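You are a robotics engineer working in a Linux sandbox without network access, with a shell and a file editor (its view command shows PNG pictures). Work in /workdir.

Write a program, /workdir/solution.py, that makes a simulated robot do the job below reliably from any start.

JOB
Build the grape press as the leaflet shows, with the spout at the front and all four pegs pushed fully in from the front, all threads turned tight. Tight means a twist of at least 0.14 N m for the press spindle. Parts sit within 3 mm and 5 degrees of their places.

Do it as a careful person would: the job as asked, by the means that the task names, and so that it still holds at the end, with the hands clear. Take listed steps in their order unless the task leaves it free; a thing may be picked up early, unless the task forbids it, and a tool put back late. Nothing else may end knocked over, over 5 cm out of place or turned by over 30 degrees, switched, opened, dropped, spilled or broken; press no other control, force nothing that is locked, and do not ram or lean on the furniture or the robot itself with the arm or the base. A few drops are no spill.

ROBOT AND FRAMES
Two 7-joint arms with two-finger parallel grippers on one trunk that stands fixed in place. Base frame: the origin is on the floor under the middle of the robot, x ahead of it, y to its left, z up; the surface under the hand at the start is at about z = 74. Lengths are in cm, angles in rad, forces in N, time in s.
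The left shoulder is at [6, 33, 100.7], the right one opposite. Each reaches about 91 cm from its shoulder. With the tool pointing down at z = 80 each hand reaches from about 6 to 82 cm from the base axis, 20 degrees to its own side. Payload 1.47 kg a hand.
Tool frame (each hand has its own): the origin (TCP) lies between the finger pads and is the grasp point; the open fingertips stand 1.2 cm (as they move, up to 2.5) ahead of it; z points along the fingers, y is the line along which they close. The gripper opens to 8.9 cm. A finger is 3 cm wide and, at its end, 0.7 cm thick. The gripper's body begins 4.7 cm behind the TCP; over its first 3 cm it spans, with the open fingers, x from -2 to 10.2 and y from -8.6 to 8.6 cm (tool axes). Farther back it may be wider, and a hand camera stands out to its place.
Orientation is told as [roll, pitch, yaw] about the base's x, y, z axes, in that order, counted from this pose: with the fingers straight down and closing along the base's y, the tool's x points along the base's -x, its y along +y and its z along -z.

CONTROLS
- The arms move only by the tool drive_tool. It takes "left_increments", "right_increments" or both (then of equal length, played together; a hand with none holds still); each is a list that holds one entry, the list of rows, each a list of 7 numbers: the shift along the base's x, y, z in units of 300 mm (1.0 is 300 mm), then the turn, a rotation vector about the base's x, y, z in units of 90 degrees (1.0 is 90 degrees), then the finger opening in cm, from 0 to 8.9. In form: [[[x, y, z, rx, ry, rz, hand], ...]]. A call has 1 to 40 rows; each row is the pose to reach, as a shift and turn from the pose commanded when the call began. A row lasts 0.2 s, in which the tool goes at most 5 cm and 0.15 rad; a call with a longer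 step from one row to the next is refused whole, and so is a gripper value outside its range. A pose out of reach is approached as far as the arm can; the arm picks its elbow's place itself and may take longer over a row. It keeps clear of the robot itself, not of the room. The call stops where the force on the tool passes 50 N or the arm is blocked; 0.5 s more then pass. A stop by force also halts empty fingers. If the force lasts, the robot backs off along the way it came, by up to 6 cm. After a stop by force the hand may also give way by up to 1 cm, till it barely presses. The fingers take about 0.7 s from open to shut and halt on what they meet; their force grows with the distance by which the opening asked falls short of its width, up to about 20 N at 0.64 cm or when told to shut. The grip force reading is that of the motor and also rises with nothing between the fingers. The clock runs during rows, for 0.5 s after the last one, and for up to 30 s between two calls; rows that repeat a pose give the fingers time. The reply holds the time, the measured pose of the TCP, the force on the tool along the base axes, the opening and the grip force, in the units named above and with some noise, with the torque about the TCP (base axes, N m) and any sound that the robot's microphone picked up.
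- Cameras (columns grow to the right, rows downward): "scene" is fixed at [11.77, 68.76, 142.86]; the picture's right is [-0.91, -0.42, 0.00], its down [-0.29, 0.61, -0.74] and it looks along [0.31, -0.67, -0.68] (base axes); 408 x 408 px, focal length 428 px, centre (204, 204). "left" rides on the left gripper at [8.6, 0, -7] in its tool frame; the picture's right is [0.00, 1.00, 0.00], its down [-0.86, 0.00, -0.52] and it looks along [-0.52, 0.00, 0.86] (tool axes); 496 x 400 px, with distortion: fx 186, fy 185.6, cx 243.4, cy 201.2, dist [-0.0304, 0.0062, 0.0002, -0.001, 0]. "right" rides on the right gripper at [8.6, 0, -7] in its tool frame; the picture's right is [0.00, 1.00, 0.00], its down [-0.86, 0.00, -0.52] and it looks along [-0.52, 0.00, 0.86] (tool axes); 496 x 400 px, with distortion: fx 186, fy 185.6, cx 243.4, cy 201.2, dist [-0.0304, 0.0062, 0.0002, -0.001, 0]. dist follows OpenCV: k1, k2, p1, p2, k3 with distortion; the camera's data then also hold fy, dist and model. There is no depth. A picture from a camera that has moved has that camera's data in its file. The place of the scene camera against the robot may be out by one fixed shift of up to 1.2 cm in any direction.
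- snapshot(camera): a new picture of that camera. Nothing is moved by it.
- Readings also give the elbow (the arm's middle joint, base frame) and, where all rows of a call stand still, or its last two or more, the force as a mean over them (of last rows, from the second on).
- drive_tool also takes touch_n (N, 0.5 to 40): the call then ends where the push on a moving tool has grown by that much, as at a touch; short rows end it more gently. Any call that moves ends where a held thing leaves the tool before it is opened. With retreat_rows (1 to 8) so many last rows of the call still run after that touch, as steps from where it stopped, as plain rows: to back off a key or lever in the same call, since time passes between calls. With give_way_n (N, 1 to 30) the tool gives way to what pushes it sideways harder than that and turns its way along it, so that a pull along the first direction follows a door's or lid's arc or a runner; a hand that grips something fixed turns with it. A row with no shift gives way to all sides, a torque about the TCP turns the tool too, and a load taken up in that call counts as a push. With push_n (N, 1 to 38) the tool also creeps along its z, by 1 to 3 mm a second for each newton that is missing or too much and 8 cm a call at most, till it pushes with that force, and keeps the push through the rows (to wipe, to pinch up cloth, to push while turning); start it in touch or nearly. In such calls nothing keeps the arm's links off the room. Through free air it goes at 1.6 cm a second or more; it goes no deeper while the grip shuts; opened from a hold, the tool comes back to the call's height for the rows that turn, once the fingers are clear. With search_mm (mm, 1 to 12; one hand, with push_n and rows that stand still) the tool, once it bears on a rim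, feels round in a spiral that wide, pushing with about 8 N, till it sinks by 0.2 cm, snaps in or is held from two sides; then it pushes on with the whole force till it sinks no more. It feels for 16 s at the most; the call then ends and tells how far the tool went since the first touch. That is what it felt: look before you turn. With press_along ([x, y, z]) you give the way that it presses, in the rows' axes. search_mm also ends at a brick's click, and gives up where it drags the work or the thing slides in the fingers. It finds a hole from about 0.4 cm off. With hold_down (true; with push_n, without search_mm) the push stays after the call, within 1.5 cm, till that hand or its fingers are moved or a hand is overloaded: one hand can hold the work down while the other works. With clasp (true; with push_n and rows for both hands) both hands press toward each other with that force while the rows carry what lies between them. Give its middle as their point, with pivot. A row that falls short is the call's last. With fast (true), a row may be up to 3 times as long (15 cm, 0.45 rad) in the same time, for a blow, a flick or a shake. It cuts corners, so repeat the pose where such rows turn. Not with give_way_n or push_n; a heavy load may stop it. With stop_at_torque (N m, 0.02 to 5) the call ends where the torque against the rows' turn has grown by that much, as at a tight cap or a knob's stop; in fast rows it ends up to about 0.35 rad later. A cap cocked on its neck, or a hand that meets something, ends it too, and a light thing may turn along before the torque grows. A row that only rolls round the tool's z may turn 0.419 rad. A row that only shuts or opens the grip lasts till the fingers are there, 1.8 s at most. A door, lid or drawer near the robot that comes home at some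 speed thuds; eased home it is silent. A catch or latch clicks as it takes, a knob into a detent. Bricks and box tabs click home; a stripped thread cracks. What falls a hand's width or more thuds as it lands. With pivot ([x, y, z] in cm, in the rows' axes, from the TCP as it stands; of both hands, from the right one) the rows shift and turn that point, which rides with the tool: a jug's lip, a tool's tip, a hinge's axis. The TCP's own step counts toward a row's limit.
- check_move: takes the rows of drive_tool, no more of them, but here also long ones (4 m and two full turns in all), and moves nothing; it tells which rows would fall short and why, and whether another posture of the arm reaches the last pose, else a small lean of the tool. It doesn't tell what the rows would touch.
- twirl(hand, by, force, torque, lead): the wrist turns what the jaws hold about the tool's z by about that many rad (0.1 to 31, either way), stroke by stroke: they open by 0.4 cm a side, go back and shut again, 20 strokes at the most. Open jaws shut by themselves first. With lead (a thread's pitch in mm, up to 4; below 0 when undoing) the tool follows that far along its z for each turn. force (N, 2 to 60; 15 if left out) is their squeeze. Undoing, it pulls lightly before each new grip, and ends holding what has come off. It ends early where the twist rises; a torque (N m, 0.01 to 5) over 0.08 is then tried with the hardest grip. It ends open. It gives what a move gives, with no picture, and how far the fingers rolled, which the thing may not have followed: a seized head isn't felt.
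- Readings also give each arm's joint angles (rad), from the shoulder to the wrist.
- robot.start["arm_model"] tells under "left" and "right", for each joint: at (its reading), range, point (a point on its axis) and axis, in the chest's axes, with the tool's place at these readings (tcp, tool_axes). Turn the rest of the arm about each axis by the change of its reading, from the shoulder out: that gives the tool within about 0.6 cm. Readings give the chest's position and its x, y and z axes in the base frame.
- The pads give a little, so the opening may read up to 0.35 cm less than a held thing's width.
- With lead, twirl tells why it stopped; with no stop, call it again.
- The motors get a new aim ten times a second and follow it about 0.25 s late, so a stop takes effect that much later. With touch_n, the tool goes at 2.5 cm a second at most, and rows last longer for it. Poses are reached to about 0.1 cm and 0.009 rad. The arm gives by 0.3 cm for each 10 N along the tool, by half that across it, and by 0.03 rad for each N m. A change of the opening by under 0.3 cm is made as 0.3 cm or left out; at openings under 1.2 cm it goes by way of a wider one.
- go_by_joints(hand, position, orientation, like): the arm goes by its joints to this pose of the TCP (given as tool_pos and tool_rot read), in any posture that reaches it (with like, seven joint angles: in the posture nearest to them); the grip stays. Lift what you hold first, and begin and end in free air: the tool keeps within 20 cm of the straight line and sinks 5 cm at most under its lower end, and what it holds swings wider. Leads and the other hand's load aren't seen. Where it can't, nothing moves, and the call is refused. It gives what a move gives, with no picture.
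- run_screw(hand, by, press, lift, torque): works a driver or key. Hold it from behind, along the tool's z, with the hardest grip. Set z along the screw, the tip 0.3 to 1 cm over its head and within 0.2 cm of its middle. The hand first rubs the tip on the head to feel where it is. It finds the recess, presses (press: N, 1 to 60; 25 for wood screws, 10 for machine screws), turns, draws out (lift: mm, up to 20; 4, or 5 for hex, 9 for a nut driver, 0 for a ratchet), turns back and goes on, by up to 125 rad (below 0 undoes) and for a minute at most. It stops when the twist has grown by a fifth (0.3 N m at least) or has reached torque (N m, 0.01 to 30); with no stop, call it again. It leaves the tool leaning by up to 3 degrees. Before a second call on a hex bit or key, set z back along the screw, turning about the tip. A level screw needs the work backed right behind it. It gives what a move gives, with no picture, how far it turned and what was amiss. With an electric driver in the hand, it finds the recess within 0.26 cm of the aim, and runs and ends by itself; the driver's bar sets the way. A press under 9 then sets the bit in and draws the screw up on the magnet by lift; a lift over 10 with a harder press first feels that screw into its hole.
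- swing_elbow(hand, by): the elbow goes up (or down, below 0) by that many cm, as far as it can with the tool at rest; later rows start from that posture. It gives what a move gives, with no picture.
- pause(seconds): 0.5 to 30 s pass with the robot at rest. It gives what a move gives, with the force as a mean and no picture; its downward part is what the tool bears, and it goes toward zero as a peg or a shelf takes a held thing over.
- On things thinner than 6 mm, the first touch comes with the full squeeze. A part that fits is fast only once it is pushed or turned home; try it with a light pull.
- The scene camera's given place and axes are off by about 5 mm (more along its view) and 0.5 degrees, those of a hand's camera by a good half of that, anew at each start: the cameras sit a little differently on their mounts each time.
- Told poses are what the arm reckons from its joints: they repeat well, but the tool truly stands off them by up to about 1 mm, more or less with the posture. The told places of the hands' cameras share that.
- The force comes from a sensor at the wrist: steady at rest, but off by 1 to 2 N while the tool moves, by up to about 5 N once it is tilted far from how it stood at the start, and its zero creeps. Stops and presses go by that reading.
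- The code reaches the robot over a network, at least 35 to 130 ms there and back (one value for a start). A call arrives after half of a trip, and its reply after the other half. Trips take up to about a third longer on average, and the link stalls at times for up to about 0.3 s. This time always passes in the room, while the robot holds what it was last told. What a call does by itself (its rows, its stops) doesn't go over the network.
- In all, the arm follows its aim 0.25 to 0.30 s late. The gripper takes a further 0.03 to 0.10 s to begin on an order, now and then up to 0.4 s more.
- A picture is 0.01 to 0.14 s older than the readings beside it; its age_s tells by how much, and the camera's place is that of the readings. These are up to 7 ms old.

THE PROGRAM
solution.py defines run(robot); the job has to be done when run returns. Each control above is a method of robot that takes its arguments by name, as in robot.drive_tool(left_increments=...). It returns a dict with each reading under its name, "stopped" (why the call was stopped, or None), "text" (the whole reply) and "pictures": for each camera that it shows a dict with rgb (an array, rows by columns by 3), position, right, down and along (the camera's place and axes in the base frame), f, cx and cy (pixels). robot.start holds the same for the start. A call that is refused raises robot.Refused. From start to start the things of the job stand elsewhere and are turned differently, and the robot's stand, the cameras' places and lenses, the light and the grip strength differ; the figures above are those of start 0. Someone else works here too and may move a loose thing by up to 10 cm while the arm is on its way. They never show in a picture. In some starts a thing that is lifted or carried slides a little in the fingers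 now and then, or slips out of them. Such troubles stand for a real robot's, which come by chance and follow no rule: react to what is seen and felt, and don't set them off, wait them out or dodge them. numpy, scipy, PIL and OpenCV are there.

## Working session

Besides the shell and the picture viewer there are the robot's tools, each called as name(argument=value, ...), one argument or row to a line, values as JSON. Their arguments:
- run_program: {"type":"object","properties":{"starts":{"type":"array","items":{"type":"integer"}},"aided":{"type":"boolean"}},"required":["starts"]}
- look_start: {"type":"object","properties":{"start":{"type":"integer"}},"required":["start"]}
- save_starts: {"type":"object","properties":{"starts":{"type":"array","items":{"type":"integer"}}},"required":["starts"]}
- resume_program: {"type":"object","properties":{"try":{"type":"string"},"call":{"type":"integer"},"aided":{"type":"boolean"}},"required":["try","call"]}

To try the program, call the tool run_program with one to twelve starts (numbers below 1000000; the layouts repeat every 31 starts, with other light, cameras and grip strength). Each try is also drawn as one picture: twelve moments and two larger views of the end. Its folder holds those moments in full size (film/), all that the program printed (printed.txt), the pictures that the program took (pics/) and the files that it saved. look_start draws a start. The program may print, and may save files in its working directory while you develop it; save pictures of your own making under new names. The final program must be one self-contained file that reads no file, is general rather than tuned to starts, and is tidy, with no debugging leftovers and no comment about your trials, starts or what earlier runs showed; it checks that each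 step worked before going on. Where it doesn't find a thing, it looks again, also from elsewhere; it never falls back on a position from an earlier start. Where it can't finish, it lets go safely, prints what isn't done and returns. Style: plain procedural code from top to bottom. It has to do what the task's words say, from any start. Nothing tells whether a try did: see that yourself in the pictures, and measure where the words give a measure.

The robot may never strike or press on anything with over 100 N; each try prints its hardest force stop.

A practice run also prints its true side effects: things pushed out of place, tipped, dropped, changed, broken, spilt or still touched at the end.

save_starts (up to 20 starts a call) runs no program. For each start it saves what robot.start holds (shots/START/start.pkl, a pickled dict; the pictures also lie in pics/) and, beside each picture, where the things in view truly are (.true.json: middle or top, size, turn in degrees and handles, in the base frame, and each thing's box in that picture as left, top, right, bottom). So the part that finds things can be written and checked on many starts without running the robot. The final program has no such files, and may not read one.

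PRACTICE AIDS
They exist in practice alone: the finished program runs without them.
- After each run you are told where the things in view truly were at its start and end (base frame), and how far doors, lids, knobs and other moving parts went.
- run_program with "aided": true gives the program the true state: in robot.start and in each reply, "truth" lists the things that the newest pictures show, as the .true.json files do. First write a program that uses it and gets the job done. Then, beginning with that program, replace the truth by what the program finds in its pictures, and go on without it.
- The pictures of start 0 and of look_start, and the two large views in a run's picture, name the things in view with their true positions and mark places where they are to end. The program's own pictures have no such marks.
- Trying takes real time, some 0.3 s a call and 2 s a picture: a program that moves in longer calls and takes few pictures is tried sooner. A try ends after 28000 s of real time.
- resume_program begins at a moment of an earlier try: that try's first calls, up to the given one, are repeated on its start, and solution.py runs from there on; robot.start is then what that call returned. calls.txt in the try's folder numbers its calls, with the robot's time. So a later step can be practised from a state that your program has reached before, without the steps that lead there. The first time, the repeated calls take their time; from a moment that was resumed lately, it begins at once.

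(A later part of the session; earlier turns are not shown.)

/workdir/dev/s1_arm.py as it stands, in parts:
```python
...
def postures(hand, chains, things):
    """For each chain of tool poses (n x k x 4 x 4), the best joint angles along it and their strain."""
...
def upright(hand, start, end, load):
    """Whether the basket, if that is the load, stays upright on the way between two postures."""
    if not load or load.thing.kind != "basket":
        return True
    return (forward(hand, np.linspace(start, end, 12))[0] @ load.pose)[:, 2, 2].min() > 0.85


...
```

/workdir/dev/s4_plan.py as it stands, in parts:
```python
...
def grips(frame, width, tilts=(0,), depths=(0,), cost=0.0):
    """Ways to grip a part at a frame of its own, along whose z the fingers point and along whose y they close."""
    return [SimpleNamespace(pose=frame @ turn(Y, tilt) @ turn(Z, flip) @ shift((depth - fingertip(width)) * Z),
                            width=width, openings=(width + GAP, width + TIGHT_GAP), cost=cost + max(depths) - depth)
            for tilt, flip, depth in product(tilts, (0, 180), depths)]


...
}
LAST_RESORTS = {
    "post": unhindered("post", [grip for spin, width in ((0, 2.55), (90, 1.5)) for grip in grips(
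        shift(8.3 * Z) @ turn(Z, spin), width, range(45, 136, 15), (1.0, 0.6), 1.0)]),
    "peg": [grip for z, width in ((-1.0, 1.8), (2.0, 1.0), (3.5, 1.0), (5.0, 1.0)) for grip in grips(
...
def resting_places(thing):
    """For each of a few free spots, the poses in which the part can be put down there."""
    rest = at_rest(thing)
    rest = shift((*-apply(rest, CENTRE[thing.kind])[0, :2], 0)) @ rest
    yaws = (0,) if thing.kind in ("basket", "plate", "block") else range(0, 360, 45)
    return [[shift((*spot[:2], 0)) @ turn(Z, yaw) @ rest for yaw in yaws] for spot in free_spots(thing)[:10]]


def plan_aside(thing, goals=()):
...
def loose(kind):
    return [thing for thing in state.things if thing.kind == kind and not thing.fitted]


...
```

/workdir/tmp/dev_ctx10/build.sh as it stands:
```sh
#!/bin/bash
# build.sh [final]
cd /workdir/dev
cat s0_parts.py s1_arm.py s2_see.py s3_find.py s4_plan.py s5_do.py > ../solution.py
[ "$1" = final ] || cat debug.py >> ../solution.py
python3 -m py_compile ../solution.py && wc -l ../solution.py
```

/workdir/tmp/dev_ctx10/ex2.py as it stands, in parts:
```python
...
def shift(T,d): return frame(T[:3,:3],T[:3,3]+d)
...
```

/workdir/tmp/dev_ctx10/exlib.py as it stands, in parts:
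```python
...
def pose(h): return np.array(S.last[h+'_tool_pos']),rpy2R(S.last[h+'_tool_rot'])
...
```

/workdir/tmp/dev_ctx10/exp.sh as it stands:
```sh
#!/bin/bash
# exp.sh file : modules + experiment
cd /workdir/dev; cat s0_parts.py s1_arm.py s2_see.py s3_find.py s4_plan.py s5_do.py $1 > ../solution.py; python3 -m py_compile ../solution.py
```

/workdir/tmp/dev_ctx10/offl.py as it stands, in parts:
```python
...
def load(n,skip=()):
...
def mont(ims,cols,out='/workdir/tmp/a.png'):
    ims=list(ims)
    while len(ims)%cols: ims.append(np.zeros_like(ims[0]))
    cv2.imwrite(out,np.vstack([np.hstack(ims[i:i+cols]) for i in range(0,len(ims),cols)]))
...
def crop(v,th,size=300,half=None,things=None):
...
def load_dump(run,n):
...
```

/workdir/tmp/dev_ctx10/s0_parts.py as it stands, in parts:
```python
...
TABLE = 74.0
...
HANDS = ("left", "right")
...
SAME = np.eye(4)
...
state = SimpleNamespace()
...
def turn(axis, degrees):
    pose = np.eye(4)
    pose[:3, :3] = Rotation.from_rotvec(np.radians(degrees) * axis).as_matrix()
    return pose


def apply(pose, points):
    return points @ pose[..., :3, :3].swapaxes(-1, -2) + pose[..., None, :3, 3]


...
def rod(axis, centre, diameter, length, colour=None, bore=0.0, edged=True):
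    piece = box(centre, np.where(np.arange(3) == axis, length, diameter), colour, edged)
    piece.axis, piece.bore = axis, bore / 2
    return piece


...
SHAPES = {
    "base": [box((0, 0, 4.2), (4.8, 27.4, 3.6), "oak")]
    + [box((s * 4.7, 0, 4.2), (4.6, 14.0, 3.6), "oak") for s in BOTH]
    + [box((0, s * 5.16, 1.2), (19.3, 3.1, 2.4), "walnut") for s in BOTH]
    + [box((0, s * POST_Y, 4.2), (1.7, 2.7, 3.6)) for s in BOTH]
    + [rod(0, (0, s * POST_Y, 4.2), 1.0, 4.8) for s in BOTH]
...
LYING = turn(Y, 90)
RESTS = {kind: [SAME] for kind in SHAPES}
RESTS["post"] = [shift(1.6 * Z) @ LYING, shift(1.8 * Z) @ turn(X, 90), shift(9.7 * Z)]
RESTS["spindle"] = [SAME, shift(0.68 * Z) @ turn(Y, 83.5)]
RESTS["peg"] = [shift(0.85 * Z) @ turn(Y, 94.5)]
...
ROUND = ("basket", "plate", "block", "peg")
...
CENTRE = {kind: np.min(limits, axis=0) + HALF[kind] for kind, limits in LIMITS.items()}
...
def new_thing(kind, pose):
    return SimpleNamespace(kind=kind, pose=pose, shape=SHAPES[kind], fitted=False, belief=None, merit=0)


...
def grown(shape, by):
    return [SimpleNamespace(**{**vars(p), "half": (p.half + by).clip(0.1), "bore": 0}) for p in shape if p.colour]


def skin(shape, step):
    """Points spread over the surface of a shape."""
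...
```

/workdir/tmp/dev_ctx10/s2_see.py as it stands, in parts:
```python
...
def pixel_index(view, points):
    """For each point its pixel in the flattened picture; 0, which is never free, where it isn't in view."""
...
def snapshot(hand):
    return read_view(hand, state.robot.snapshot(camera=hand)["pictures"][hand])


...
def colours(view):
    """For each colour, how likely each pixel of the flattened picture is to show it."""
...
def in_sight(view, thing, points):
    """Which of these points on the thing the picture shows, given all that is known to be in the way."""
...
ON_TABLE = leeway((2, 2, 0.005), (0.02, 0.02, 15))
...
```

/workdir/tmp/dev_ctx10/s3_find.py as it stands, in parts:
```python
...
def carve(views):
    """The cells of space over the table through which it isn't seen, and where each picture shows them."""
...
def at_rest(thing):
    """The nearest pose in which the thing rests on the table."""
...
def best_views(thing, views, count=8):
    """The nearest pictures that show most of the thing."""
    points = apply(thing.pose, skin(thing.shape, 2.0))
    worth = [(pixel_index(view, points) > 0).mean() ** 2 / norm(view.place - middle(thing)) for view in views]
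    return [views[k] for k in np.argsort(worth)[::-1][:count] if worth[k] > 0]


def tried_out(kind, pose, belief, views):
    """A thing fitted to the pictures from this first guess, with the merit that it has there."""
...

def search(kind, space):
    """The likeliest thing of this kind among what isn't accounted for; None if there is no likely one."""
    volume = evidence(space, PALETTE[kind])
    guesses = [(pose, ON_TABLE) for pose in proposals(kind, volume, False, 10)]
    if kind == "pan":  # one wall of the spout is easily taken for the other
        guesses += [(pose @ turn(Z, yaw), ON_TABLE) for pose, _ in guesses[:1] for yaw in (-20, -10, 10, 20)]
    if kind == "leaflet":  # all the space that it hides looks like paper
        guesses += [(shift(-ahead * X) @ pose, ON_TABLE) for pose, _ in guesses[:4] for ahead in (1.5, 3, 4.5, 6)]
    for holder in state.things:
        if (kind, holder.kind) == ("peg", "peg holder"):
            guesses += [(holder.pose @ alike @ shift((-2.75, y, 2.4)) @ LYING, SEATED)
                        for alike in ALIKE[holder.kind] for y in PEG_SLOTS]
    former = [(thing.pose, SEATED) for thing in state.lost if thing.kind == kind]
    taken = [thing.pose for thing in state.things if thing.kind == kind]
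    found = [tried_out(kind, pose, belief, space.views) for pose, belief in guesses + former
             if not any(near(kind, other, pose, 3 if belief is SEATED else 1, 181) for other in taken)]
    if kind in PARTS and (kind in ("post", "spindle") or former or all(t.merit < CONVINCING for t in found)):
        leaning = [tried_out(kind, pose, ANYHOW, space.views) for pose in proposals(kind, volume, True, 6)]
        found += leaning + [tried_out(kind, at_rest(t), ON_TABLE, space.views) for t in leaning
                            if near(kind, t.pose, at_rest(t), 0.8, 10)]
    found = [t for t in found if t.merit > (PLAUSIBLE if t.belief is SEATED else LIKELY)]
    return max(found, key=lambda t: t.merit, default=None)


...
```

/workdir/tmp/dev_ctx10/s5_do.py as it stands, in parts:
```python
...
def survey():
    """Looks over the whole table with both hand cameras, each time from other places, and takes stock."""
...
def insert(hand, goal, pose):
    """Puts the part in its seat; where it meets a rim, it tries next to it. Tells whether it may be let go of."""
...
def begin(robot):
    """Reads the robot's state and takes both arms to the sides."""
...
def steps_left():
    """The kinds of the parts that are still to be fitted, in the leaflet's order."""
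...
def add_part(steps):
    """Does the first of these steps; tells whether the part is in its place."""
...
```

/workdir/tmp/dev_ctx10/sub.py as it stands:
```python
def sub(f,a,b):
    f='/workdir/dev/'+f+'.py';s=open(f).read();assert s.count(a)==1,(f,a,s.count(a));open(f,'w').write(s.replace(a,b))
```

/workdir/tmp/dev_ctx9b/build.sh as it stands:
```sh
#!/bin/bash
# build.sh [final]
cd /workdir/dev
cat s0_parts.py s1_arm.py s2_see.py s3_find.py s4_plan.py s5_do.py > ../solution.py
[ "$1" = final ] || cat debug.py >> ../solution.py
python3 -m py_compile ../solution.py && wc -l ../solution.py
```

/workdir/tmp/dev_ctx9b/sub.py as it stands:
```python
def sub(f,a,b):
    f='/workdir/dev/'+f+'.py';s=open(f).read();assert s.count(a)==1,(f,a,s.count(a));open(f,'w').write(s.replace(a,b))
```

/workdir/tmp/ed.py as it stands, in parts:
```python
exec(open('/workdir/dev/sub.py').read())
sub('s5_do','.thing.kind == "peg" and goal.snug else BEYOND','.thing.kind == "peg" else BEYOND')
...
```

```bash
cd /workdir/dev; python3 - <<'E'
exec(open('/workdir/dev/sub.py').read())
sub('s0_parts','''RESTS["spindle"] =''','''RESTS["basket"] = [SAME, shift(5.2 * Z) @ LYING]
RESTS["spindle"] =''')
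sub('s1_arm','''    """Whether the basket, if that is the load, stays upright on the way between two postures."""
    if not load or load.thing.kind != "basket":''','''    """Whether the basket, if that is the load and it stood upright, stays so on the way between two postures."""
    if not load or load.thing.kind != "basket" or load.thing.pose[2, 2] < 0.9:''')
sub('s4_plan','''LAST_RESORTS = {
''','''LAST_RESORTS = {
    "basket": grips(shift((-3.2, 0, 3.75)) @ LYING @ turn(Z, 90), 7.45),
''')
sub('s4_plan','''    rest = at_rest(thing)
    rest = shift((*-apply(rest, CENTRE[thing.kind])[0, :2], 0)) @ rest
    yaws = (0,) if thing.kind in ("basket", "plate", "block") else range(0, 360, 45)
''','''    rest = at_rest(thing)
    if thing.kind == "basket" and rest[2, 2] < 0.5:  # from its lower rim, leaning so, it settles upright
        rest = shift((TABLE + 2.6) * Z) @ turn(Y, 30)
    rest = shift((*-apply(rest, CENTRE[thing.kind])[0, :2], 0)) @ rest
    yaws = (0,) if thing.kind in ROUND and rest[2, 2] > 0.99 else range(0, 360, 45)
''')
s=open('ex6.py').read()
open('ex7.py','w').write(open('debug.py').read()+'''
def _run(robot):
    state.robot, state.reply = robot, robot.start
    pics={h:robot.snapshot(camera=h)['pictures'][h] for h in HANDS}
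    robot.start=dict(robot.start,pictures=pics)
    begin(robot)
    survey()
    for pan in loose('pan'): pan.fitted=True
    print(add_part(steps_left()),steps_left())
''')
E
./exp.sh ex7.py; cd ..
```

```text
(no output)
```

resume_program(
  try="045_start175",
  call=130,
  aided=true,
)

```text
start 175: the program ran to its end; ended at 1473 s after 796 calls; force stops 0; side effects: none; picture: runs/048_start175/film.png
truly, at the start (base frame, cm): must pan middle [46.2, -26.2, 75.0], turned -88.0 degrees; grape basket middle [64.6, -8.3, 77.7], turned -1.0 degrees; pressing plate middle [49.6, -44.2, 76.1], turned -89.0 degrees; thrust block middle [64.9, -36.8, 75.2], turned 49.0 degrees; press beam middle [46.1, 28.9, 75.9], turned 91.0 degrees; press post middle [54.7, 8.6, 75.6], turned -125.0 degrees; walnut peg middle [32.6, 17.9, 76.5], turned -85.0 degrees; walnut peg middle [33.4, 8.8, 76.5], turned -85.0 degrees; press post middle [42.7, 9.5, 83.7], turned -163.0 degrees; walnut peg middle [33.0, 13.4, 76.5], turned -85.0 degrees; walnut peg middle [33.8, 4.2, 76.5], turned -85.0 degrees; press spindle middle [75.0, 10.4, 78.8], turned 79.0 degrees; peg holder middle [34.2, 11.2, 75.3], turned -85.0 degrees; post holder middle [59.5, 22.0, 75.9], turned -90.0 degrees
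truly, at the end (base frame, cm): 
False ['basket', 'plate', 'block', 'post', 'post', 'peg', 'peg', 'beam', 'peg', 'peg', 'spindle']
```

```bash
cd /workdir; cut -c1-330 runs/048_start175/log.txt | head -30; ls runs/048_start175 | head -20
```

```text
 306 c86   FORGET base [47. 12. 78.]
 306 c86 STOCK#1 20 61s missing ['base', 'leaflet'] beam[46. 29.]0.70 post holder[60. 22.]0.81 peg holder[34. 11.]0.77 pan[49. -7.]0.65 basket[ 70. -21.]0.44 plate[ 50. -44.]0.71 post[55.  9.]0.58 post[43.  9.]0.46 spindle[75. 10.]0.52 peg[34.  4.]0.62 peg[33. 13.]0.59 peg[33.  9.]0.58 peg[33. 18.]0.56 block[ 65. -37.]0.52
 437 c162 STOCK#2 19 42s missing ['base', 'leaflet'] beam[46. 29.]0.72 post holder[59. 22.]0.81 peg holder[34. 11.]0.63 basket[ 70. -21.]0.51 plate[ 50. -44.]0.71 post[55.  9.]0.57 post[43.  9.]0.45 spindle[75. 10.]0.53 peg[34.  4.]0.60 peg[33. 18.]0.59 peg[33.  9.]0.58 peg[33. 13.]0.58 block[ 65. -37.]0.53
 573 c242 STOCK#3 20 42s missing ['leaflet', 'post', 'post'] base[50.  3.]0.28 beam[46. 29.]0.65 post holder[60. 22.]0.81 peg holder[34. 11.]0.63 basket[ 70. -21.]0.54 plate[ 50. -44.]0.71 spindle[75. 10.]0.56 peg[33.  9.]0.58 peg[33. 13.]0.57 peg[33. 18.]0.49 peg[34.  4.]0.49 block[ 65. -37.]0.51
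 573 c242 PLAN basket 14s ('basket', array([ 70., -21.,  79.]), 'right', np.float64(0.6), 'tilt0 dir78 cam[ 1.  -0.2  0. ]', 'tilt60 dir90 cam[ 1. -0.  0.]', 'ASIDE')
 611 c248    fit#4 basket m0.48 moved [-0.03  0.01  0.  ] [ 0.  -0.  -0.5] err[ 0.14 -0.05 -0.1 ] t90
 617 c252    INHAND#5 grip [-0.22 -0.    0.01] tilt 90/90
 618 c253   pick basket True w 7.49
 618 c254    INHAND#6 lift [-0.24 -0.    0.08] tilt 90/90
 625 c260    INHAND#7 hover [-0.11 -0.02  0.03] tilt 150/30
 628 c262    feel -0.03 [0.0, -0.4, -2.8]
 628 c262   insert True off [ 0.03 -0.08 -0.03] F [0.0, -0.4, -2.8] w 7.49
 639 c270    fit#8 basket m0.10 moved [ 0.01 -0.06 -0.  ] [-0. -0. -0.] err[0.61 3.04 0.05] t180
 639 c270   FORGET basket [ 69. -18.  78.]
 744 c352 STOCK#9 20 37s missing ['post'] beam[46. 29.]0.63 post holder[60. 22.]0.83 peg holder[34. 11.]0.66 basket[ 68. -21.]0.44 leaflet[ 81. -19.]0.58 plate[ 50. -44.]0.70 post[43.  9.]0.28 spindle[75. 10.]0.54 peg[33. 18.]0.60 peg[33. 13.]0.60 peg[34.  4.]0.59 peg[33.  9.]0.56 block[ 65. -37.]0.52
 744 c352 PLAN basket 2s ('basket', array([ 68., -21.,  78.]), 'right', np.float64(0.1), 'tilt0 dir-26 cam[-0.7  0.7 -0. ]', 'tilt0 dir64 cam[-1.   0.3 -0. ]', '')
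 782 c357    fit#10 basket m0.44 moved [0.04 0.09 0.  ] [-0. -0.  0.] err[0.02 0.05 0.05] t180
 787 c361   FORGET basket [ 68. -21.  78.]
 787 c361   pick basket False w 2.69
 891 c438 STOCK#11 19 36s missing ['post'] beam[46. 29.]0.64 post holder[60. 22.]0.83 peg holder[34. 11.]0.62 basket[ 68. -21.]0.44 leaflet[ 81. -19.]0.60 plate[ 50. -44.]0.72 post[43.  9.]0.27 spindle[75. 10.]0.52 peg[34.  4.]0.60 peg[33.  9.]0.59 peg[33. 13.]0.59 peg[33. 18.]0.57 block[ 65. -37.]0.52
 891 c438 PLAN basket 2s ('basket', array([ 68., -21.,  78.]), 'right', np.float64(0.1), 'tilt0 dir-42 cam[ 0.7 -0.7  0. ]', 'tilt0 dir64 cam[ 1.  -0.3  0. ]', '')
 930 c445    fit#12 basket m0.38 moved [-0.05 -0.09  0.  ] [ 0.  0. -0.] err[-0.06 -0.09  0.05] t180
 936 c449   FORGET basket [ 68. -21.  78.]
 936 c449   pick basket False w 2.69
1040 c530 STOCK#13 20 39s missing ['post', 'post'] beam[46. 29.]0.64 post holder[60. 22.]0.82 peg holder[34. 11.]0.63 basket[ 68. -21.]0.44 leaflet[ 81. -19.]0.60 plate[ 50. -44.]0.71 spindle[75. 10.]0.52 peg[33.  9.]0.59 peg[33. 13.]0.56 peg[34.  4.]0.50 peg[33. 18.]0.50 block[ 65. -37.]0.53
1040 c530 PLAN basket 2s ('basket', array([ 68., -21.,  78.]), 'right', np.float64(0.1), 'tilt1 dir-18 cam[ 0.9 -0.5  0. ]', 'tilt0 dir64 cam[ 1. -0.  0.]', '')
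1078 c536    fit#14 basket m0.39 moved [-0.07 -0.04  0.12] [0.7 0.8 0. ] err[-0.04 -0.06  0.15] t180
1084 c540   FORGET basket [ 68. -21.  78.]
1084 c540   pick basket False w 2.69
1183 c615 STOCK#15 19 34s missing ['post', 'post'] beam[46. 29.]0.62 post holder[60. 22.]0.82 peg holder[34. 11.]0.63 basket[ 68. -21.]0.42 leaflet[ 81. -19.]0.55 plate[ 50. -44.]0.72 spindle[75. 10.]0.50 peg[33. 13.]0.57 peg[33.  9.]0.55 peg[34.  4.]0.53 peg[33. 18.]0.50 block[ 65. -37.]0.53
calls.txt
d001_stock.pkl
d002_stock.pkl
d003_stock.pkl
d004_fit_basket.pkl
d005_grip_basket.pkl
d006_lift_basket.pkl
d007_hover_basket.pkl
d008_fit_basket.pkl
d009_stock.pkl
d010_fit_basket.pkl
d011_stock.pkl
d012_fit_basket.pkl
d013_stock.pkl
d014_fit_basket.pkl
d015_stock.pkl
d016_fit_basket.pkl
d017_stock.pkl
d018_fit_basket.pkl
d019_stock.pkl
```

```bash
cd /workdir
cat > tmp/b1.py <<'E'
exec(open('/workdir/dev/offl.py').read())
ims=[]
for n in (3,9):
    d,V,_=load_dump('048_start175',n);b=loose('basket')[0];print(b.pose.round(2))
    vs=best_views(b,V,12);ims+=[crop(v,b,250,things=[]) for v in vs[:10 if n==3 else 5]]
    flip=b.pose@shift(3.75*Z)@turn(X,180)@shift(-3.75*Z)
    for p in (b.pose,flip): print(n,tried_out('basket',p,ON_TABLE,V).merit if not state.things.remove(b) else 0);state.things.append(b)
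mont(ims,5)
E
python3 tmp/b1.py; grep -n "def likeness" -A32 dev/s2_see.py; grep -n "^PALETTE\|^COLOURS" -A6 dev/s2_see.py
```

```text
[[  0.    -0.98   0.21  69.48]
 [  0.     0.21   0.98 -24.73]
 [ -1.    -0.     0.    79.2 ]
 [  0.     0.     0.     1.  ]]
3 0.5366787921026006
3 0.4526669910674749
[[  1.    -0.02  -0.    68.38]
 [  0.02   1.     0.   -21.14]
 [  0.    -0.     1.    74.  ]
 [  0.     0.     0.     1.  ]]
9 0.4338267358403988
9 0.3070250463070107
274:def likeness(thing, views):
275-    """How well the pictures show the thing where it is thought to be, by its edges and its colours (0 to 1)."""
276-    surfaces = [skin([piece], 0.7) for piece in thing.shape if piece.colour]
277-    pieces = np.concatenate([np.full(len(points), k) for k, points in enumerate(surfaces)])
278-    surface = apply(thing.pose, np.vstack(surfaces))
279-    edges, matching, seen = [np.zeros(4)], np.full(len(surfaces), 2.0), np.full(len(surfaces), 4.0)
280-    for view in views:
281-        points, normals = visible_edges(view, thing)
282-        if len(points):
283-            pixels, local = project(view, apply(thing.pose, points))
284-            miss, strength = find_edges(view, pixels, normals, 3 + 2 * (local[:, 2].min() < 15))
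285-            edges.append(strength * np.exp(-(miss / np.maximum(1.2, 0.14 * view.focal[0] / local[:, 2])) ** 2))
286-            shown = in_sight(view, thing, surface)
287-            index = pixel_index(view, surface[shown])
288-            np.add.at(matching, pieces[shown], sum(colours(view)[name][index] for name in PALETTE[thing.kind]))
289-            np.add.at(seen, pieces[shown], 1)
290-    return np.concatenate(edges).mean() * np.exp(0.5 * np.average(np.log(matching / seen), weights=np.sqrt(seen)))
15:COLOURS = tuple(dict.fromkeys(name for name, _, _ in SHADES))
16:PALETTE = {kind: {piece.colour for piece in shape} - {None} for kind, shape in SHAPES.items()}
17:PALETTE.update({"plate": {"maple"}, "block": {"walnut", "steel"}})
18-
19-
20-def camera_on(hand, picture):
21-    """The pose, in the tool's frame, of the hand's camera that took this picture."""
22-    pose = shift(picture["position"])
23-    pose[:3, :3] = Rotation.from_matrix([picture["right"], picture["down"], picture["along"]]).as_matrix().T
```

View /workdir/tmp/a.png

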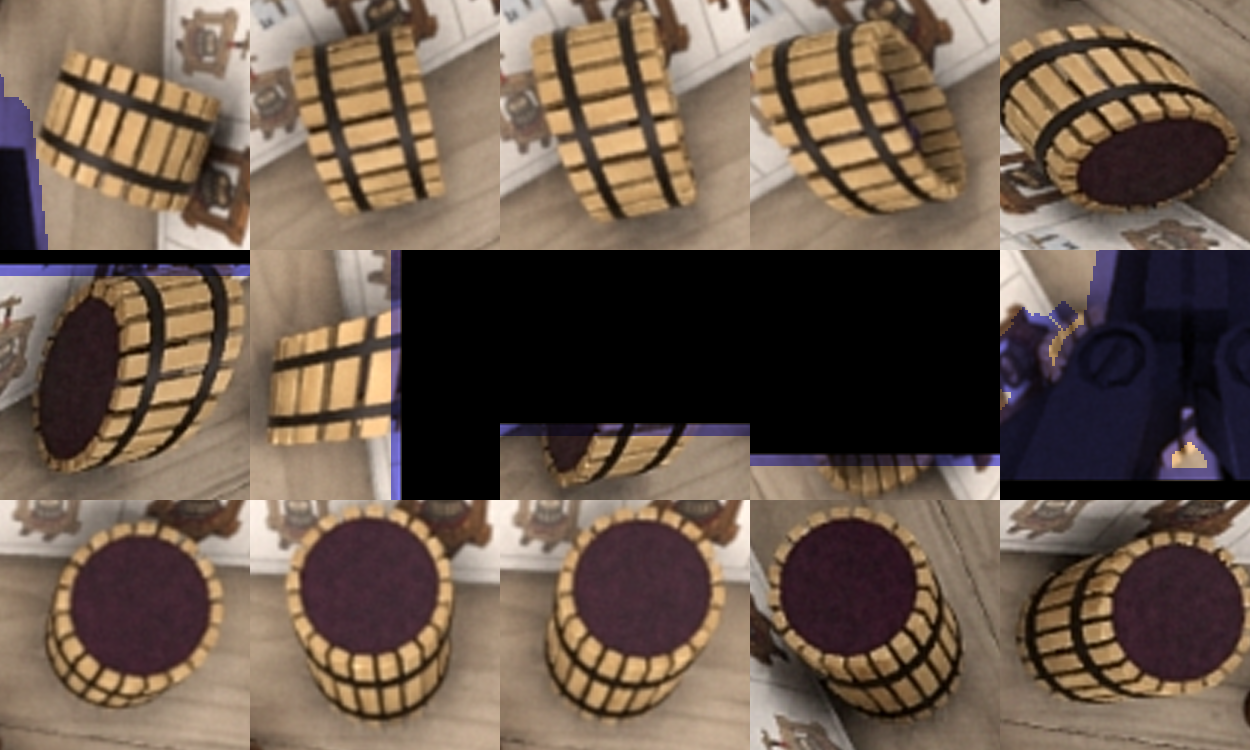

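```bash
cd /workdir; cat > tmp/b2.py <<'E'
exec(open('/workdir/dev/offl.py').read())
def darkness(th,views,pose):
    t=new_thing('basket',pose);pts=apply(pose,skin(grown(th.shape[-1:],-0.3),.7));pts=apply(pose,np.array([(x,y,0) for x in np.arange(-4,4.1,.5) for y in np.arange(-4,4.1,.5) if x*x+y*y<15]))
    out=[]
    for v in views:
        idx=pixel_index(v,pts[in_sight(v,t,pts)])
        if len(idx)>20: out.append((len(idx),round(float(colours(v)['dark'][idx].mean()),2),round(float(colours(v)['maple'][idx].mean()),2)))
    return out
for n in (1,2,3,9):
    d,V,_=load_dump('048_start175',n);b=loose('basket')[0];state.things.remove(b)
    flip=b.pose@shift(3.75*Z)@turn(X,180)@shift(-3.75*Z)
    for ring in (0,1):
        if ring: SHAPES['basket'].insert(1,rod(2,(0,0,0.05),8.8,0))
        print(n,ring,b.pose[:3,2].round(1),[round(tried_out('basket',p,ON_TABLE,V).merit,2) for p in (b.pose,flip)])
        if ring: SHAPES['basket'].pop(1)
    for p in (b.pose,flip): print('   ',darkness(b,best_views(b,V),p))
E
python3 tmp/b2.py; sed -n 1,14p dev/s2_see.py; grep -n "def in_sight" -A14 dev/s2_see.py;  grep -n "def visible_edges" -B32 -A22 dev/s2_see.py
```

```text
1 0 [-0.2 -1.   0. ] [np.float64(0.44), np.float64(0.53)]
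1 1 [-0.2 -1.   0. ] [np.float64(0.51), np.float64(0.52)]
    [(185, 0.39, 0.0), (185, 0.38, 0.0), (185, 0.01, 0.11), (185, 0.5, 0.0)]
    [(185, 0.01, 0.86), (185, 0.28, 0.45)]
2 0 [0.2 1.  0. ] [np.float64(0.56), np.float64(0.46)]
2 1 [0.2 1.  0. ] [np.float64(0.56), np.float64(0.51)]
    [(185, 0.0, 0.87), (185, 0.0, 0.91), (185, 0.34, 0.39), (185, 0.39, 0.37)]
    [(185, 0.03, 0.02), (185, 0.01, 0.41), (185, 0.37, 0.0), (185, 0.35, 0.0)]
3 0 [0.2 1.  0. ] [np.float64(0.54), np.float64(0.45)]
3 1 [0.2 1.  0. ] [np.float64(0.54), np.float64(0.53)]
    [(185, 0.01, 0.68), (185, 0.01, 0.61), (185, 0.03, 0.77)]
    [(146, 0.0, 0.62), (185, 0.36, 0.0), (185, 0.41, 0.0), (21, 0.3, 0.0)]
9 0 [-0.  0.  1.] [np.float64(0.43), np.float64(0.31)]
9 1 [-0.  0.  1.] [np.float64(0.43), np.float64(0.49)]
    []
    [(185, 0.33, 0.0), (185, 0.37, 0.0), (185, 0.39, 0.0), (185, 0.32, 0.0), (185, 0.38, 0.0), (185, 0.33, 0.0), (185, 0.43, 0.0), (185, 0.51, 0.0)]

# ---------------------------------------------------------------- pictures

# Colours relative to the table top, as (yellowness, redness, brightness): the mean and the spread of each shade.
SHADES = (("table", (0, 0, 0.03), (0.022, 0.014, 0.16)), ("table", (0.02, 0, -0.4), (0.03, 0.018, 0.25)),
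          ("table", (0.09, 0.015, -1.0), (0.06, 0.03, 0.3)),
          ("maple", (0.19, -0.03, 0.13), (0.05, 0.016, 0.15)), ("maple", (0.22, -0.015, -0.4), (0.08, 0.022, 0.3)),
          ("oak", (0.39, 0.055, -0.27), (0.08, 0.024, 0.15)), ("oak", (0.44, 0.06, -0.8), (0.1, 0.035, 0.3)),
          ("walnut", (0.2, 0.13, -0.95), (0.11, 0.04, 0.35)), ("walnut", (0.1, 0.075, -0.6), (0.06, 0.03, 0.25)),
          ("red", (-0.01, 0.7, -1.1), (0.06, 0.2, 0.35)), ("red", (-0.03, 0.28, -0.55), (0.05, 0.1, 0.25)),
          ("paper", (-0.11, -0.022, 0.43), (0.028, 0.018, 0.12)), ("steel", (-0.09, -0.01, -0.1), (0.028, 0.02, 0.22)),
          ("clay", (0.2, 0.38, -0.58), (0.07, 0.03, 0.18)), ("clay", (0.42, 0.34, -0.8), (0.14, 0.06, 0.25)),
          ("floor", (0.38, 0.22, -0.15), (0.12, 0.06, 0.25)), ("green", (0.3, -0.65, -0.35), (0.14, 0.2, 0.35)),
          ("dark", (-0.1, 0.02, -1.3), (0.15, 0.1, 0.5)))
165:def in_sight(view, thing, points):
166-    """Which of these points on the thing the picture shows, given all that is known to be in the way."""
167-    eye = camera(view)[1]
168-    shown = pixel_index(view, points) > 0
169-    shown[shown] = ~hidden(thing, eye, points[shown])
170-    to_thing = middle(thing) - eye
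171-    for other in obstacles(thing):
172-        to_other = middle(other) - eye
173-        apart = norm(np.cross(to_other, to_thing)) / norm(to_thing)
174-        if shown.any() and apart < SIZE[other.kind] + SIZE[thing.kind]:
175-            shown[shown] = ~hidden(other, eye, points[shown])
176-    return shown
177-
178-
179-def visible_edges(view, thing):
147-    covered = np.zeros(len(points), bool)
148-    for piece in thing.shape:
149-        if piece.colour is None:
150-            continue
151-        half, start = piece.half - 0.04, eye - piece.centre
152-        a, b = (-half - start) / rays, (half - start) / rays
153-        enter, leave = np.minimum(a, b).max(axis=1), np.maximum(a, b).min(axis=1)
154-        if piece.axis is not None:
155-            across = np.arange(3) != piece.axis
156-            square, mixed = (rays[:, across] ** 2).sum(axis=1), rays[:, across] @ start[across]
157-            root = np.sqrt((mixed ** 2 - square * (start[across] @ start[across] - half[piece.axis - 1] ** 2)).clip(0))
158-            enter, leave = np.maximum(enter, (-mixed - root) / square), np.minimum(leave, (-mixed + root) / square)
159-            ends = start[across] + np.stack([enter, leave.clip(None, 1)])[..., None] * rays[:, across]
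160-            enter[(norm(ends, axis=2) < piece.bore + 0.04).all(axis=0)] = 1
161-        covered |= (enter < leave) & (enter < 1) & (leave > 0)
162-    return covered
163-
164-
165-def in_sight(view, thing, points):
166-    """Which of these points on the thing the picture shows, given all that is known to be in the way."""
167-    eye = camera(view)[1]
168-    shown = pixel_index(view, points) > 0
169-    shown[shown] = ~hidden(thing, eye, points[shown])
170-    to_thing = middle(thing) - eye
171-    for other in obstacles(thing):
172-        to_other = middle(other) - eye
173-        apart = norm(np.cross(to_other, to_thing)) / norm(to_thing)
174-        if shown.any() and apart < SIZE[other.kind] + SIZE[thing.kind]:
175-            shown[shown] = ~hidden(other, eye, points[shown])
176-    return shown
177-
178-
179:def visible_edges(view, thing):
180-    """The edge points, in the thing's frame, that the picture should show on their own, and their normals in it."""
181-    eye = apply(inv(thing.pose), camera(view)[1])[0]
182-    points, directions, lines = outline(thing.shape, eye, max(0.3, norm(middle(thing) - camera(view)[1]) / 60))
183-    shown = in_sight(view, thing, apply(thing.pose, points))
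184-    points, directions, lines = points[shown], directions[shown], lines[shown]
185-    pixels, local = project(view, apply(thing.pose, points))
186-    tangents = project(view, apply(thing.pose, points + 0.05 * directions))[0] - pixels
187-    lengths = norm(tangents, axis=1)
188-    normals = tangents[:, ::-1] * (-1, 1) / lengths[:, None].clip(1e-9)
189-    usable = lengths > 0.015 * view.focal[0] / local[:, 2]
190-    i, j = cKDTree(pixels).query_pairs(6, output_type="ndarray").T
191-    gap = np.abs(((pixels[i] - pixels[j]) * normals[i]).sum(axis=1))
192-    crowded = (lines[i] != lines[j]) & (np.abs((normals[i] * normals[j]).sum(axis=1)) > 0.9) & (gap > 0.02) & (gap < 2.5)
193-    usable[i[crowded]] = usable[j[crowded]] = False
194-    return points[usable], normals[usable]
195-
196-
197-def find_edges(view, pixels, normals, reach):
198-    """How far along each normal the picture has an edge, and how strong that is (0 to 1)."""
199-    steps = np.arange(-reach - 1, reach + 1.01, 0.5)
200-    profile = 0
201-    for aside in (-1.2, 0, 1.2):
```

```bash
cd /workdir/dev; python3 - <<'E'
exec(open('/workdir/dev/sub.py').read())
sub('s3_find','''def search(kind, space):''','''def staves_at_bottom(pose, views):
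    """The share of light wood that shows where a basket in this pose has its dark bottom."""
    basket, disc = new_thing("basket", pose), apply(pose, skin([rod(2, (0, 0, 0), 7.6, 0, "dark")], 0.7))
    shares = [colours(view)["maple"][pixel_index(view, disc[in_sight(view, basket, disc)])]
              for view in best_views(basket, views, 12)]
    return np.concatenate([np.full(50, 0.35), *shares]).mean()


def search(kind, space):''')
sub('s3_find','''    return max(found, key=lambda t: t.merit, default=None)
''','''    best = max(found, key=lambda t: t.merit, default=None)
    if best and kind == "basket" and abs(best.pose[2, 2]) < 0.5:  # lying, it has the same outline either way round
        ends = (best.pose, best.pose @ shift(7.5 * Z) @ turn(X, 180))
        best.pose = min(ends, key=lambda pose: staves_at_bottom(pose, space.views))
    return best
''')
E
cat > ../tmp/b3.py <<'E'
exec(open('/workdir/dev/offl.py').read())
for n in (1,2,3):
    d,V,_=load_dump('048_start175',n);b=loose('basket')[0];state.things.remove(b)
    flip=b.pose@shift(7.5*Z)@turn(X,180)
    print(n,b.pose[:3,2].round(1),[staves_at_bottom(p,V) for p in (b.pose,flip)])
state.lost=[b];t=time.time();r=search('basket',carve(V));print(r.pose.round(2),r.merit,time.time()-t)
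E
python3 ../tmp/b3.py; ./build.sh; cd ..; python3 tmp/unused.py 2>&1 | tail -1; rm -rf tmp/dev_ctx10b; cp -r dev tmp/dev_ctx10b
```

```text
1 [-0.2 -1.   0. ] [np.float64(0.04076966256025552), np.float64(0.5676746012855179)]
2 [0.2 1.  0. ] [np.float64(0.6442187388315268), np.float64(0.08999538086396637)]
3 [0.2 1.  0. ] [np.float64(0.6602782664839755), np.float64(0.16136307891829188)]
[[  0.01   0.98  -0.2   70.98]
 [  0.02  -0.2   -0.98 -17.3 ]
 [ -1.     0.    -0.02  79.37]
 [  0.     0.     0.     1.  ]] 0.5460622257481468 8.923455715179443
1983 ../solution.py
long [(1903, 178), (1919, 159), (1921, 157), (1922, 311), (1932, 145), (1934, 347), (1940, 141), (1943, 210), (1945, 273), (1948, 155), (1949, 161), (1950, 130), (1955, 145), (1961, 217), (1966, 132), (1970, 158), (1977, 223)]
```

run_program(
  starts=[174,175,177,173,176,178,137,140],
  aided=true,
)

```text
start 174: the program ran to its end; ended at 1268 s after 769 calls; force stops 0; side effects: none; picture: runs/049_start174/film.png
truly, at the start (base frame, cm): must pan middle [38.5, 14.5, 75.0], turned -1.0 degrees; grape basket middle [51.3, -1.4, 77.7], turned -171.0 degrees; pressing plate middle [36.8, -9.0, 76.1], turned -86.0 degrees; thrust block middle [57.6, -29.2, 75.2], turned -63.0 degrees; press beam middle [53.1, 55.8, 75.9], turned 85.0 degrees; press post middle [35.0, 46.0, 75.6], turned -5.0 degrees; walnut peg middle [42.5, 51.8, 76.5], turned -90.0 degrees; walnut peg middle [42.5, 42.6, 76.5], turned -90.0 degrees; press post middle [75.7, 44.4, 75.6], turned -2.0 degrees; walnut peg middle [42.5, 47.2, 76.5], turned -90.0 degrees; walnut peg middle [42.5, 38.0, 76.5], turned -90.0 degrees; press spindle middle [67.3, 12.0, 75.3], turned -1.0 degrees; peg holder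 middle [43.5, 45.0, 75.3], turned -90.0 degrees; post holder middle [64.5, 47.0, 75.9], turned -90.0 degrees
truly, at the end (base frame, cm): must pan middle [53.6, 17.9, 81.0], turned -92.0 degrees; grape basket middle [54.9, 17.9, 84.1], turned -148.0 degrees; pressing plate middle [54.9, 17.9, 87.7], turned -49.0 degrees; thrust block middle [54.9, 17.9, 90.2], turned -14.0 degrees; press beam middle [55.0, 17.9, 94.3], turned 90.0 degrees; press post middle [55.0, 28.5, 86.2], turned 90.0 degrees; walnut peg middle [54.4, 28.4, 78.1], turned -90.0 degrees; walnut peg middle [54.4, 7.5, 94.1], turned -90.0 degrees; press post middle [55.0, 7.5, 86.2], turned 89.0 degrees; walnut peg middle [54.5, 28.4, 94.1], turned -90.0 degrees; walnut peg middle [54.4, 7.5, 78.1], turned -91.0 degrees; press spindle middle [55.0, 17.9, 96.3], turned 75.0 degrees
The press is built, and its spindle took a twist of 0.22 N m.

start 175: the program ran to its end; ended at 1133 s after 694 calls; force stops 0; side effects: none; picture: runs/049_start175/film.png
truly, at the start (base frame, cm): must pan middle [46.2, -26.2, 75.0], turned -88.0 degrees; grape basket middle [64.6, -8.3, 77.7], turned -1.0 degrees; pressing plate middle [49.6, -44.2, 76.1], turned -89.0 degrees; thrust block middle [64.9, -36.8, 75.2], turned 49.0 degrees; press beam middle [46.1, 28.9, 75.9], turned 91.0 degrees; press post middle [54.7, 8.6, 75.6], turned -125.0 degrees; walnut peg middle [32.6, 17.9, 76.5], turned -85.0 degrees; walnut peg middle [33.4, 8.8, 76.5], turned -85.0 degrees; press post middle [42.7, 9.5, 83.7], turned -163.0 degrees; walnut peg middle [33.0, 13.4, 76.5], turned -85.0 degrees; walnut peg middle [33.8, 4.2, 76.5], turned -85.0 degrees; press spindle middle [75.0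, 10.4, 78.8], turned 79.0 degrees; peg holder middle [34.2, 11.2, 75.3], turned -85.0 degrees; post holder middle [59.5, 22.0, 75.9], turned -90.0 degrees
truly, at the end (base frame, cm): must pan middle [48.7, -6.9, 81.0], turned -93.0 degrees; grape basket middle [50.1, -7.0, 84.1], turned 11.0 degrees; pressing plate middle [50.1, -7.0, 87.7], turned -45.0 degrees; thrust block middle [50.0, -7.0, 90.2], turned 83.0 degrees; press beam middle [50.1, -6.9, 94.3], turned 90.0 degrees; press post middle [50.0, -17.5, 86.2], turned 90.0 degrees; walnut peg middle [49.4, -17.4, 94.1], turned -90.0 degrees; walnut peg middle [49.3, -17.5, 78.1], turned -90.0 degrees; press post middle [50.0, 3.5, 86.2], turned -90.0 degrees; walnut peg middle [49.5, 3.6, 94.1], turned -90.0 degrees; walnut peg middle [49.4, 3.5, 78.1], turned -90.0 degrees; press spindle middle [50.1, -6.9, 96.3], turned 64.0 degrees
The press is built, and its spindle took a twist of 0.22 N m.

start 177: the program ran to its end; ended at 1205 s after 731 calls; force stops 0; side effects: none; picture: runs/049_start177/film.png
truly, at the start (base frame, cm): must pan middle [42.2, -13.8, 75.0], turned 3.0 degrees; grape basket middle [61.6, -13.6, 77.7], turned 8.0 degrees; pressing plate middle [57.1, -36.5, 76.1], turned 65.0 degrees; thrust block middle [44.5, -37.4, 75.2], turned 150.0 degrees; press beam middle [55.1, 38.7, 75.9], turned -86.0 degrees; press post middle [72.3, 48.6, 83.7], turned 46.0 degrees; walnut peg middle [45.6, 46.1, 76.5], turned -120.0 degrees; walnut peg middle [41.1, 38.1, 76.5], turned -120.0 degrees; press post middle [39.7, 18.4, 75.6], turned -20.0 degrees; walnut peg middle [43.3, 42.1, 76.5], turned -120.0 degrees; walnut peg middle [38.8, 34.1, 76.5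], turned -120.0 degrees; press spindle middle [76.8, 35.1, 78.8], turned 38.0 degrees; peg holder middle [43.1, 39.6, 75.3], turned -120.0 degrees; post holder middle [64.5, 37.0, 75.9], turned -90.0 degrees
truly, at the end (base frame, cm): must pan middle [53.7, 8.0, 81.0], turned -90.0 degrees; grape basket middle [55.0, 8.0, 84.1], turned 28.0 degrees; pressing plate middle [55.0, 7.9, 87.7], turned 106.0 degrees; thrust block middle [55.0, 7.9, 90.2], turned -165.0 degrees; press beam middle [55.1, 8.0, 94.3], turned -90.0 degrees; press post middle [55.0, 18.5, 86.2], turned -90.0 degrees; walnut peg middle [54.4, -2.5, 78.1], turned -90.0 degrees; walnut peg middle [54.4, 18.5, 94.1], turned -89.0 degrees; press post middle [55.0, -2.5, 86.2], turned 89.0 degrees; walnut peg middle [54.4, 18.5, 78.1], turned -89.0 degrees; walnut peg middle [54.4, -2.5, 94.1], turned -90.0 degrees; press spindle middle [55.1, 8.0, 96.4], turned -8.0 degrees
The press is built, and its spindle took a twist of 0.22 N m.

start 173: the program ran to its end; ended at 1056 s after 662 calls; force stops 0; side effects: none; picture: runs/049_start173/film.png
truly, at the start (base frame, cm): must pan middle [36.3, -27.2, 75.0], turned 110.0 degrees; grape basket middle [58.0, -17.8, 77.7], turned -80.0 degrees; pressing plate middle [53.7, -44.6, 76.1], turned -75.0 degrees; thrust block middle [57.6, -29.0, 75.2], turned -163.0 degrees; press beam middle [43.5, 32.5, 75.9], turned -95.0 degrees; press post middle [29.8, 45.9, 75.6], turned 153.0 degrees; walnut peg middle [24.8, 26.8, 76.5], turned -73.0 degrees; walnut peg middle [27.5, 18.0, 76.5], turned -73.0 degrees; press post middle [68.3, 38.9, 75.6], turned 6.0 degrees; walnut peg middle [26.2, 22.4, 76.5], turned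 -73.0 degrees; walnut peg middle [28.9, 13.6, 76.5], turned -73.0 degrees; press spindle middle [53.0, 9.6, 75.5], turned 167.0 degrees; post holder middle [54.5, 27.0, 75.9], turned -90.0 degrees; peg holder middle [27.8, 20.5, 75.3], turned -73.0 degrees; press leaflet middle [77.0, -3.6, 87.3], turned -88.0 degrees
truly, at the end (base frame, cm): must pan middle [43.6, -2.0, 81.0], turned -91.0 degrees; grape basket middle [45.1, -1.9, 84.1], turned -54.0 degrees; pressing plate middle [45.0, -1.8, 87.7], turned -19.0 degrees; press beam middle [45.1, -2.0, 94.3], turned -90.0 degrees; press post middle [45.0, -12.5, 86.2], turned 90.0 degrees; walnut peg middle [44.4, -12.5, 94.1], turned -90.0 degrees; walnut peg middle [44.4, 8.5, 78.1], turned -91.0 degrees; press post middle [45.0, 8.5, 86.2], turned -90.0 degrees; walnut peg middle [44.5, 8.5, 94.1], turned -90.0 degrees; walnut peg middle [44.4, -12.6, 78.1], turned -90.0 degrees; press spindle middle [45.1, -2.0, 96.3], turned 114.0 degrees
The press is built, and its spindle took a twist of 0.22 N m.

start 176: the program ran to its end; ended at 1310 s after 817 calls; force stops 0; side effects: none; picture: runs/049_start176/film.png
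truly, at the start (base frame, cm): must pan middle [34.8, -31.9, 75.0], turned -78.0 degrees; grape basket middle [54.0, -35.0, 77.7], turned -176.0 degrees; pressing plate middle [36.0, -52.2, 76.1], turned -128.0 degrees; thrust block middle [52.0, -52.6, 75.2], turned 139.0 degrees; press beam middle [40.9, 18.7, 75.9], turned -90.0 degrees; press post middle [59.0, -8.0, 75.6], turned 14.0 degrees; walnut peg middle [25.0, 19.0, 76.5], turned -83.0 degrees; walnut peg middle [26.2, 9.9, 76.5], turned -83.0 degrees; press post middle [67.4, 18.6, 75.6], turned -146.0 degrees; walnut peg middle [25.6, 14.5, 76.5], turned -83.0 degrees; walnut peg middle [26.7, 5.4, 76.5], turned -83.0 degrees; press spindle middle [39.9, -0.1, 78.8], turned -18.0 degrees; peg holder middle [26.9, 12.4, 75.3], turned -83.0 degrees; post holder middle [54.5, 17.0, 75.9], turned -90.0 degrees
truly, at the end (base frame, cm): must pan middle [43.8, -12.0, 81.0], turned -88.0 degrees; grape basket middle [45.1, -12.1, 84.1], turned -150.0 degrees; pressing plate middle [45.0, -12.0, 87.7], turned -62.0 degrees; thrust block middle [45.0, -12.0, 90.2], turned -172.0 degrees; press beam middle [45.1, -12.0, 94.3], turned -90.0 degrees; press post middle [45.0, -22.5, 86.2], turned -90.0 degrees; walnut peg middle [44.4, -1.5, 78.1], turned -89.0 degrees; walnut peg middle [44.4, -22.5, 94.1], turned -90.0 degrees; press post middle [45.0, -1.5, 86.2], turned 90.0 degrees; walnut peg middle [44.5, -1.5, 94.1], turned -90.0 degrees; walnut peg middle [44.4, -22.5, 78.1], turned -90.0 degrees; press spindle middle [45.1, -12.0, 96.3], turned -31.0 degrees
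The press is built, and its spindle took a twist of 0.22 N m.

start 178: the program ran to its end; ended at 1463 s after 964 calls; force stops 0; side effects: none; picture: runs/049_start178/film.png
truly, at the start (base frame, cm): must pan middle [31.8, -24.1, 75.0], turned -120.0 degrees; grape basket middle [51.9, -20.8, 77.7], turned 128.0 degrees; pressing plate middle [53.8, -39.6, 76.1], turned -175.0 degrees; thrust block middle [59.9, -51.7, 75.2], turned 68.0 degrees; press beam middle [42.9, 28.4, 75.9], turned -94.0 degrees; press post middle [25.7, 31.8, 75.6], turned -4.0 degrees; walnut peg middle [33.8, 26.7, 76.5], turned -89.0 degrees; walnut peg middle [34.1, 17.5, 76.5], turned -89.0 degrees; press post middle [62.8, 11.2, 75.6], turned -1.0 degrees; walnut peg middle [33.9, 22.1, 76.5], turned -89.0 degrees; walnut peg middle [34.2, 12.9, 76.5], turned -89.0 degrees; press spindle middle [32.2, 1.1, 75.3], turned -106.0 degrees; peg holder middle [35.0, 19.9, 75.3], turned -89.0 degrees; post holder middle [54.5, 27.0, 75.9], turned -90.0 degrees; press leaflet middle [77.7, 3.6, 87.3], turned -91.0 degrees
truly, at the end (base frame, cm): must pan middle [43.7, -1.9, 81.0], turned -91.0 degrees; grape basket middle [45.1, -2.0, 84.1], turned 151.0 degrees; pressing plate middle [45.0, -2.1, 87.7], turned -129.0 degrees; thrust block middle [45.0, -2.1, 90.2], turned 133.0 degrees; press beam middle [45.0, -2.0, 94.3], turned -90.0 degrees; press post middle [45.0, 8.5, 86.2], turned 90.0 degrees; walnut peg middle [44.4, -12.4, 94.1], turned -90.0 degrees; walnut peg middle [44.4, -12.5, 78.1], turned -90.0 degrees; press post middle [45.0, -12.5, 86.2], turned -90.0 degrees; walnut peg middle [44.5, 8.6, 94.1], turned -90.0 degrees;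 walnut peg middle [44.4, 8.5, 78.1], turned -90.0 degrees; press spindle middle [45.0, -2.0, 96.3], turned 50.0 degrees
The press is built, and its spindle took a twist of 0.22 N m.

start 137: the program ran to its end; ended at 1375 s after 827 calls; force stops 0; side effects: none; picture: runs/049_start137/film.png
truly, at the start (base frame, cm): must pan middle [37.2, -27.6, 75.0], turned 29.0 degrees; grape basket middle [64.2, -47.5, 77.7], turned 41.0 degrees; pressing plate middle [46.9, -51.2, 76.1], turned 98.0 degrees; thrust block middle [66.0, -31.1, 75.2], turned 165.0 degrees; press beam middle [48.5, 24.0, 75.9], turned -90.0 degrees; press post middle [29.7, 5.8, 75.6], turned 100.0 degrees; walnut peg middle [37.5, 26.8, 76.5], turned -90.0 degrees; walnut peg middle [37.5, 17.6, 76.5], turned -90.0 degrees; press post middle [68.8, 32.0, 75.6], turned -150.0 degrees; walnut peg middle [37.5, 22.2, 76.5], turned -90.0 degrees; walnut peg middle [37.5, 13.0, 76.5], turned -90.0 degrees; press spindle middle [61.1, 1.5, 75.3], turned -172.0 degrees; peg holder middle [38.5, 20.0, 75.3], turned -90.0 degrees; post holder middle [59.5, 22.0, 75.9], turned -90.0 degrees
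truly, at the end (base frame, cm): must pan middle [48.8, -7.1, 81.0], turned -89.0 degrees; grape basket middle [50.0, -7.0, 84.1], turned 91.0 degrees; pressing plate middle [50.0, -7.0, 87.7], turned 147.0 degrees; thrust block middle [50.0, -7.1, 90.2], turned 156.0 degrees; press beam middle [50.1, -7.0, 94.3], turned -90.0 degrees; press post middle [50.0, 3.5, 86.2], turned -90.0 degrees; walnut peg middle [49.5, 3.6, 94.1], turned -90.0 degrees; walnut peg middle [49.4, -17.5, 78.1], turned -90.0 degrees; press post middle [50.0, -17.5, 86.2], turned 90.0 degrees; walnut peg middle [49.4, -17.5, 94.1], turned -90.0 degrees; walnut peg middle [49.4, 3.5, 78.1], turned -90.0 degrees; press spindle middle [50.1, -7.0, 96.3], turned 89.0 degrees
The press is built, and its spindle took a twist of 0.22 N m.

start 140: the program ran to its end; ended at 1040 s after 626 calls; force stops 0; side effects: none; picture: runs/049_start140/film.png
truly, at the start (base frame, cm): must pan middle [35.8, -26.7, 75.0], turned 142.0 degrees; grape basket middle [57.8, -31.0, 77.7], turned -111.0 degrees; pressing plate middle [41.9, -43.4, 76.1], turned 100.0 degrees; thrust block middle [64.5, -50.6, 75.2], turned 61.0 degrees; press beam middle [48.7, 38.5, 75.9], turned -1.0 degrees; press post middle [62.1, 34.0, 78.0], turned -91.0 degrees; walnut peg middle [44.8, 23.8, 76.5], turned -98.0 degrees; walnut peg middle [43.5, 14.7, 76.5], turned -98.0 degrees; press post middle [60.1, -1.1, 83.7], turned -3.0 degrees; walnut peg middle [44.1, 19.2, 76.5], turned -98.0 degrees; walnut peg middle [42.9, 10.1, 76.5], turned -98.0 degrees; press spindle middle [29.3, 15.9, 75.3], turned 74.0 degrees; peg holder middle [44.8, 16.9, 75.3], turned -98.0 degrees; post holder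 middle [54.5, 22.0, 75.9], turned -90.0 degrees; press leaflet middle [78.2, 2.8, 87.3], turned -96.0 degrees
truly, at the end (base frame, cm): must pan middle [43.6, -7.0, 81.0], turned -90.0 degrees; grape basket middle [45.1, -7.0, 84.1], turned -80.0 degrees; pressing plate middle [45.0, -7.0, 87.7], turned 155.0 degrees; press beam middle [45.1, -7.0, 94.3], turned -90.0 degrees; press post middle [45.0, 3.5, 86.2], turned 90.0 degrees; walnut peg middle [44.4, -17.5, 94.1], turned -90.0 degrees; walnut peg middle [44.4, -17.5, 78.1], turned -90.0 degrees; press post middle [45.0, -17.5, 86.2], turned -90.0 degrees; walnut peg middle [44.5, 3.5, 94.1], turned -90.0 degrees; walnut peg middle [44.4, 3.5, 78.1], turned -91.0 degrees; press spindle middle [45.1, -7.0, 96.3], turned 60.0 degrees
The press is built, and its spindle took a twist of 0.22 N m.
```

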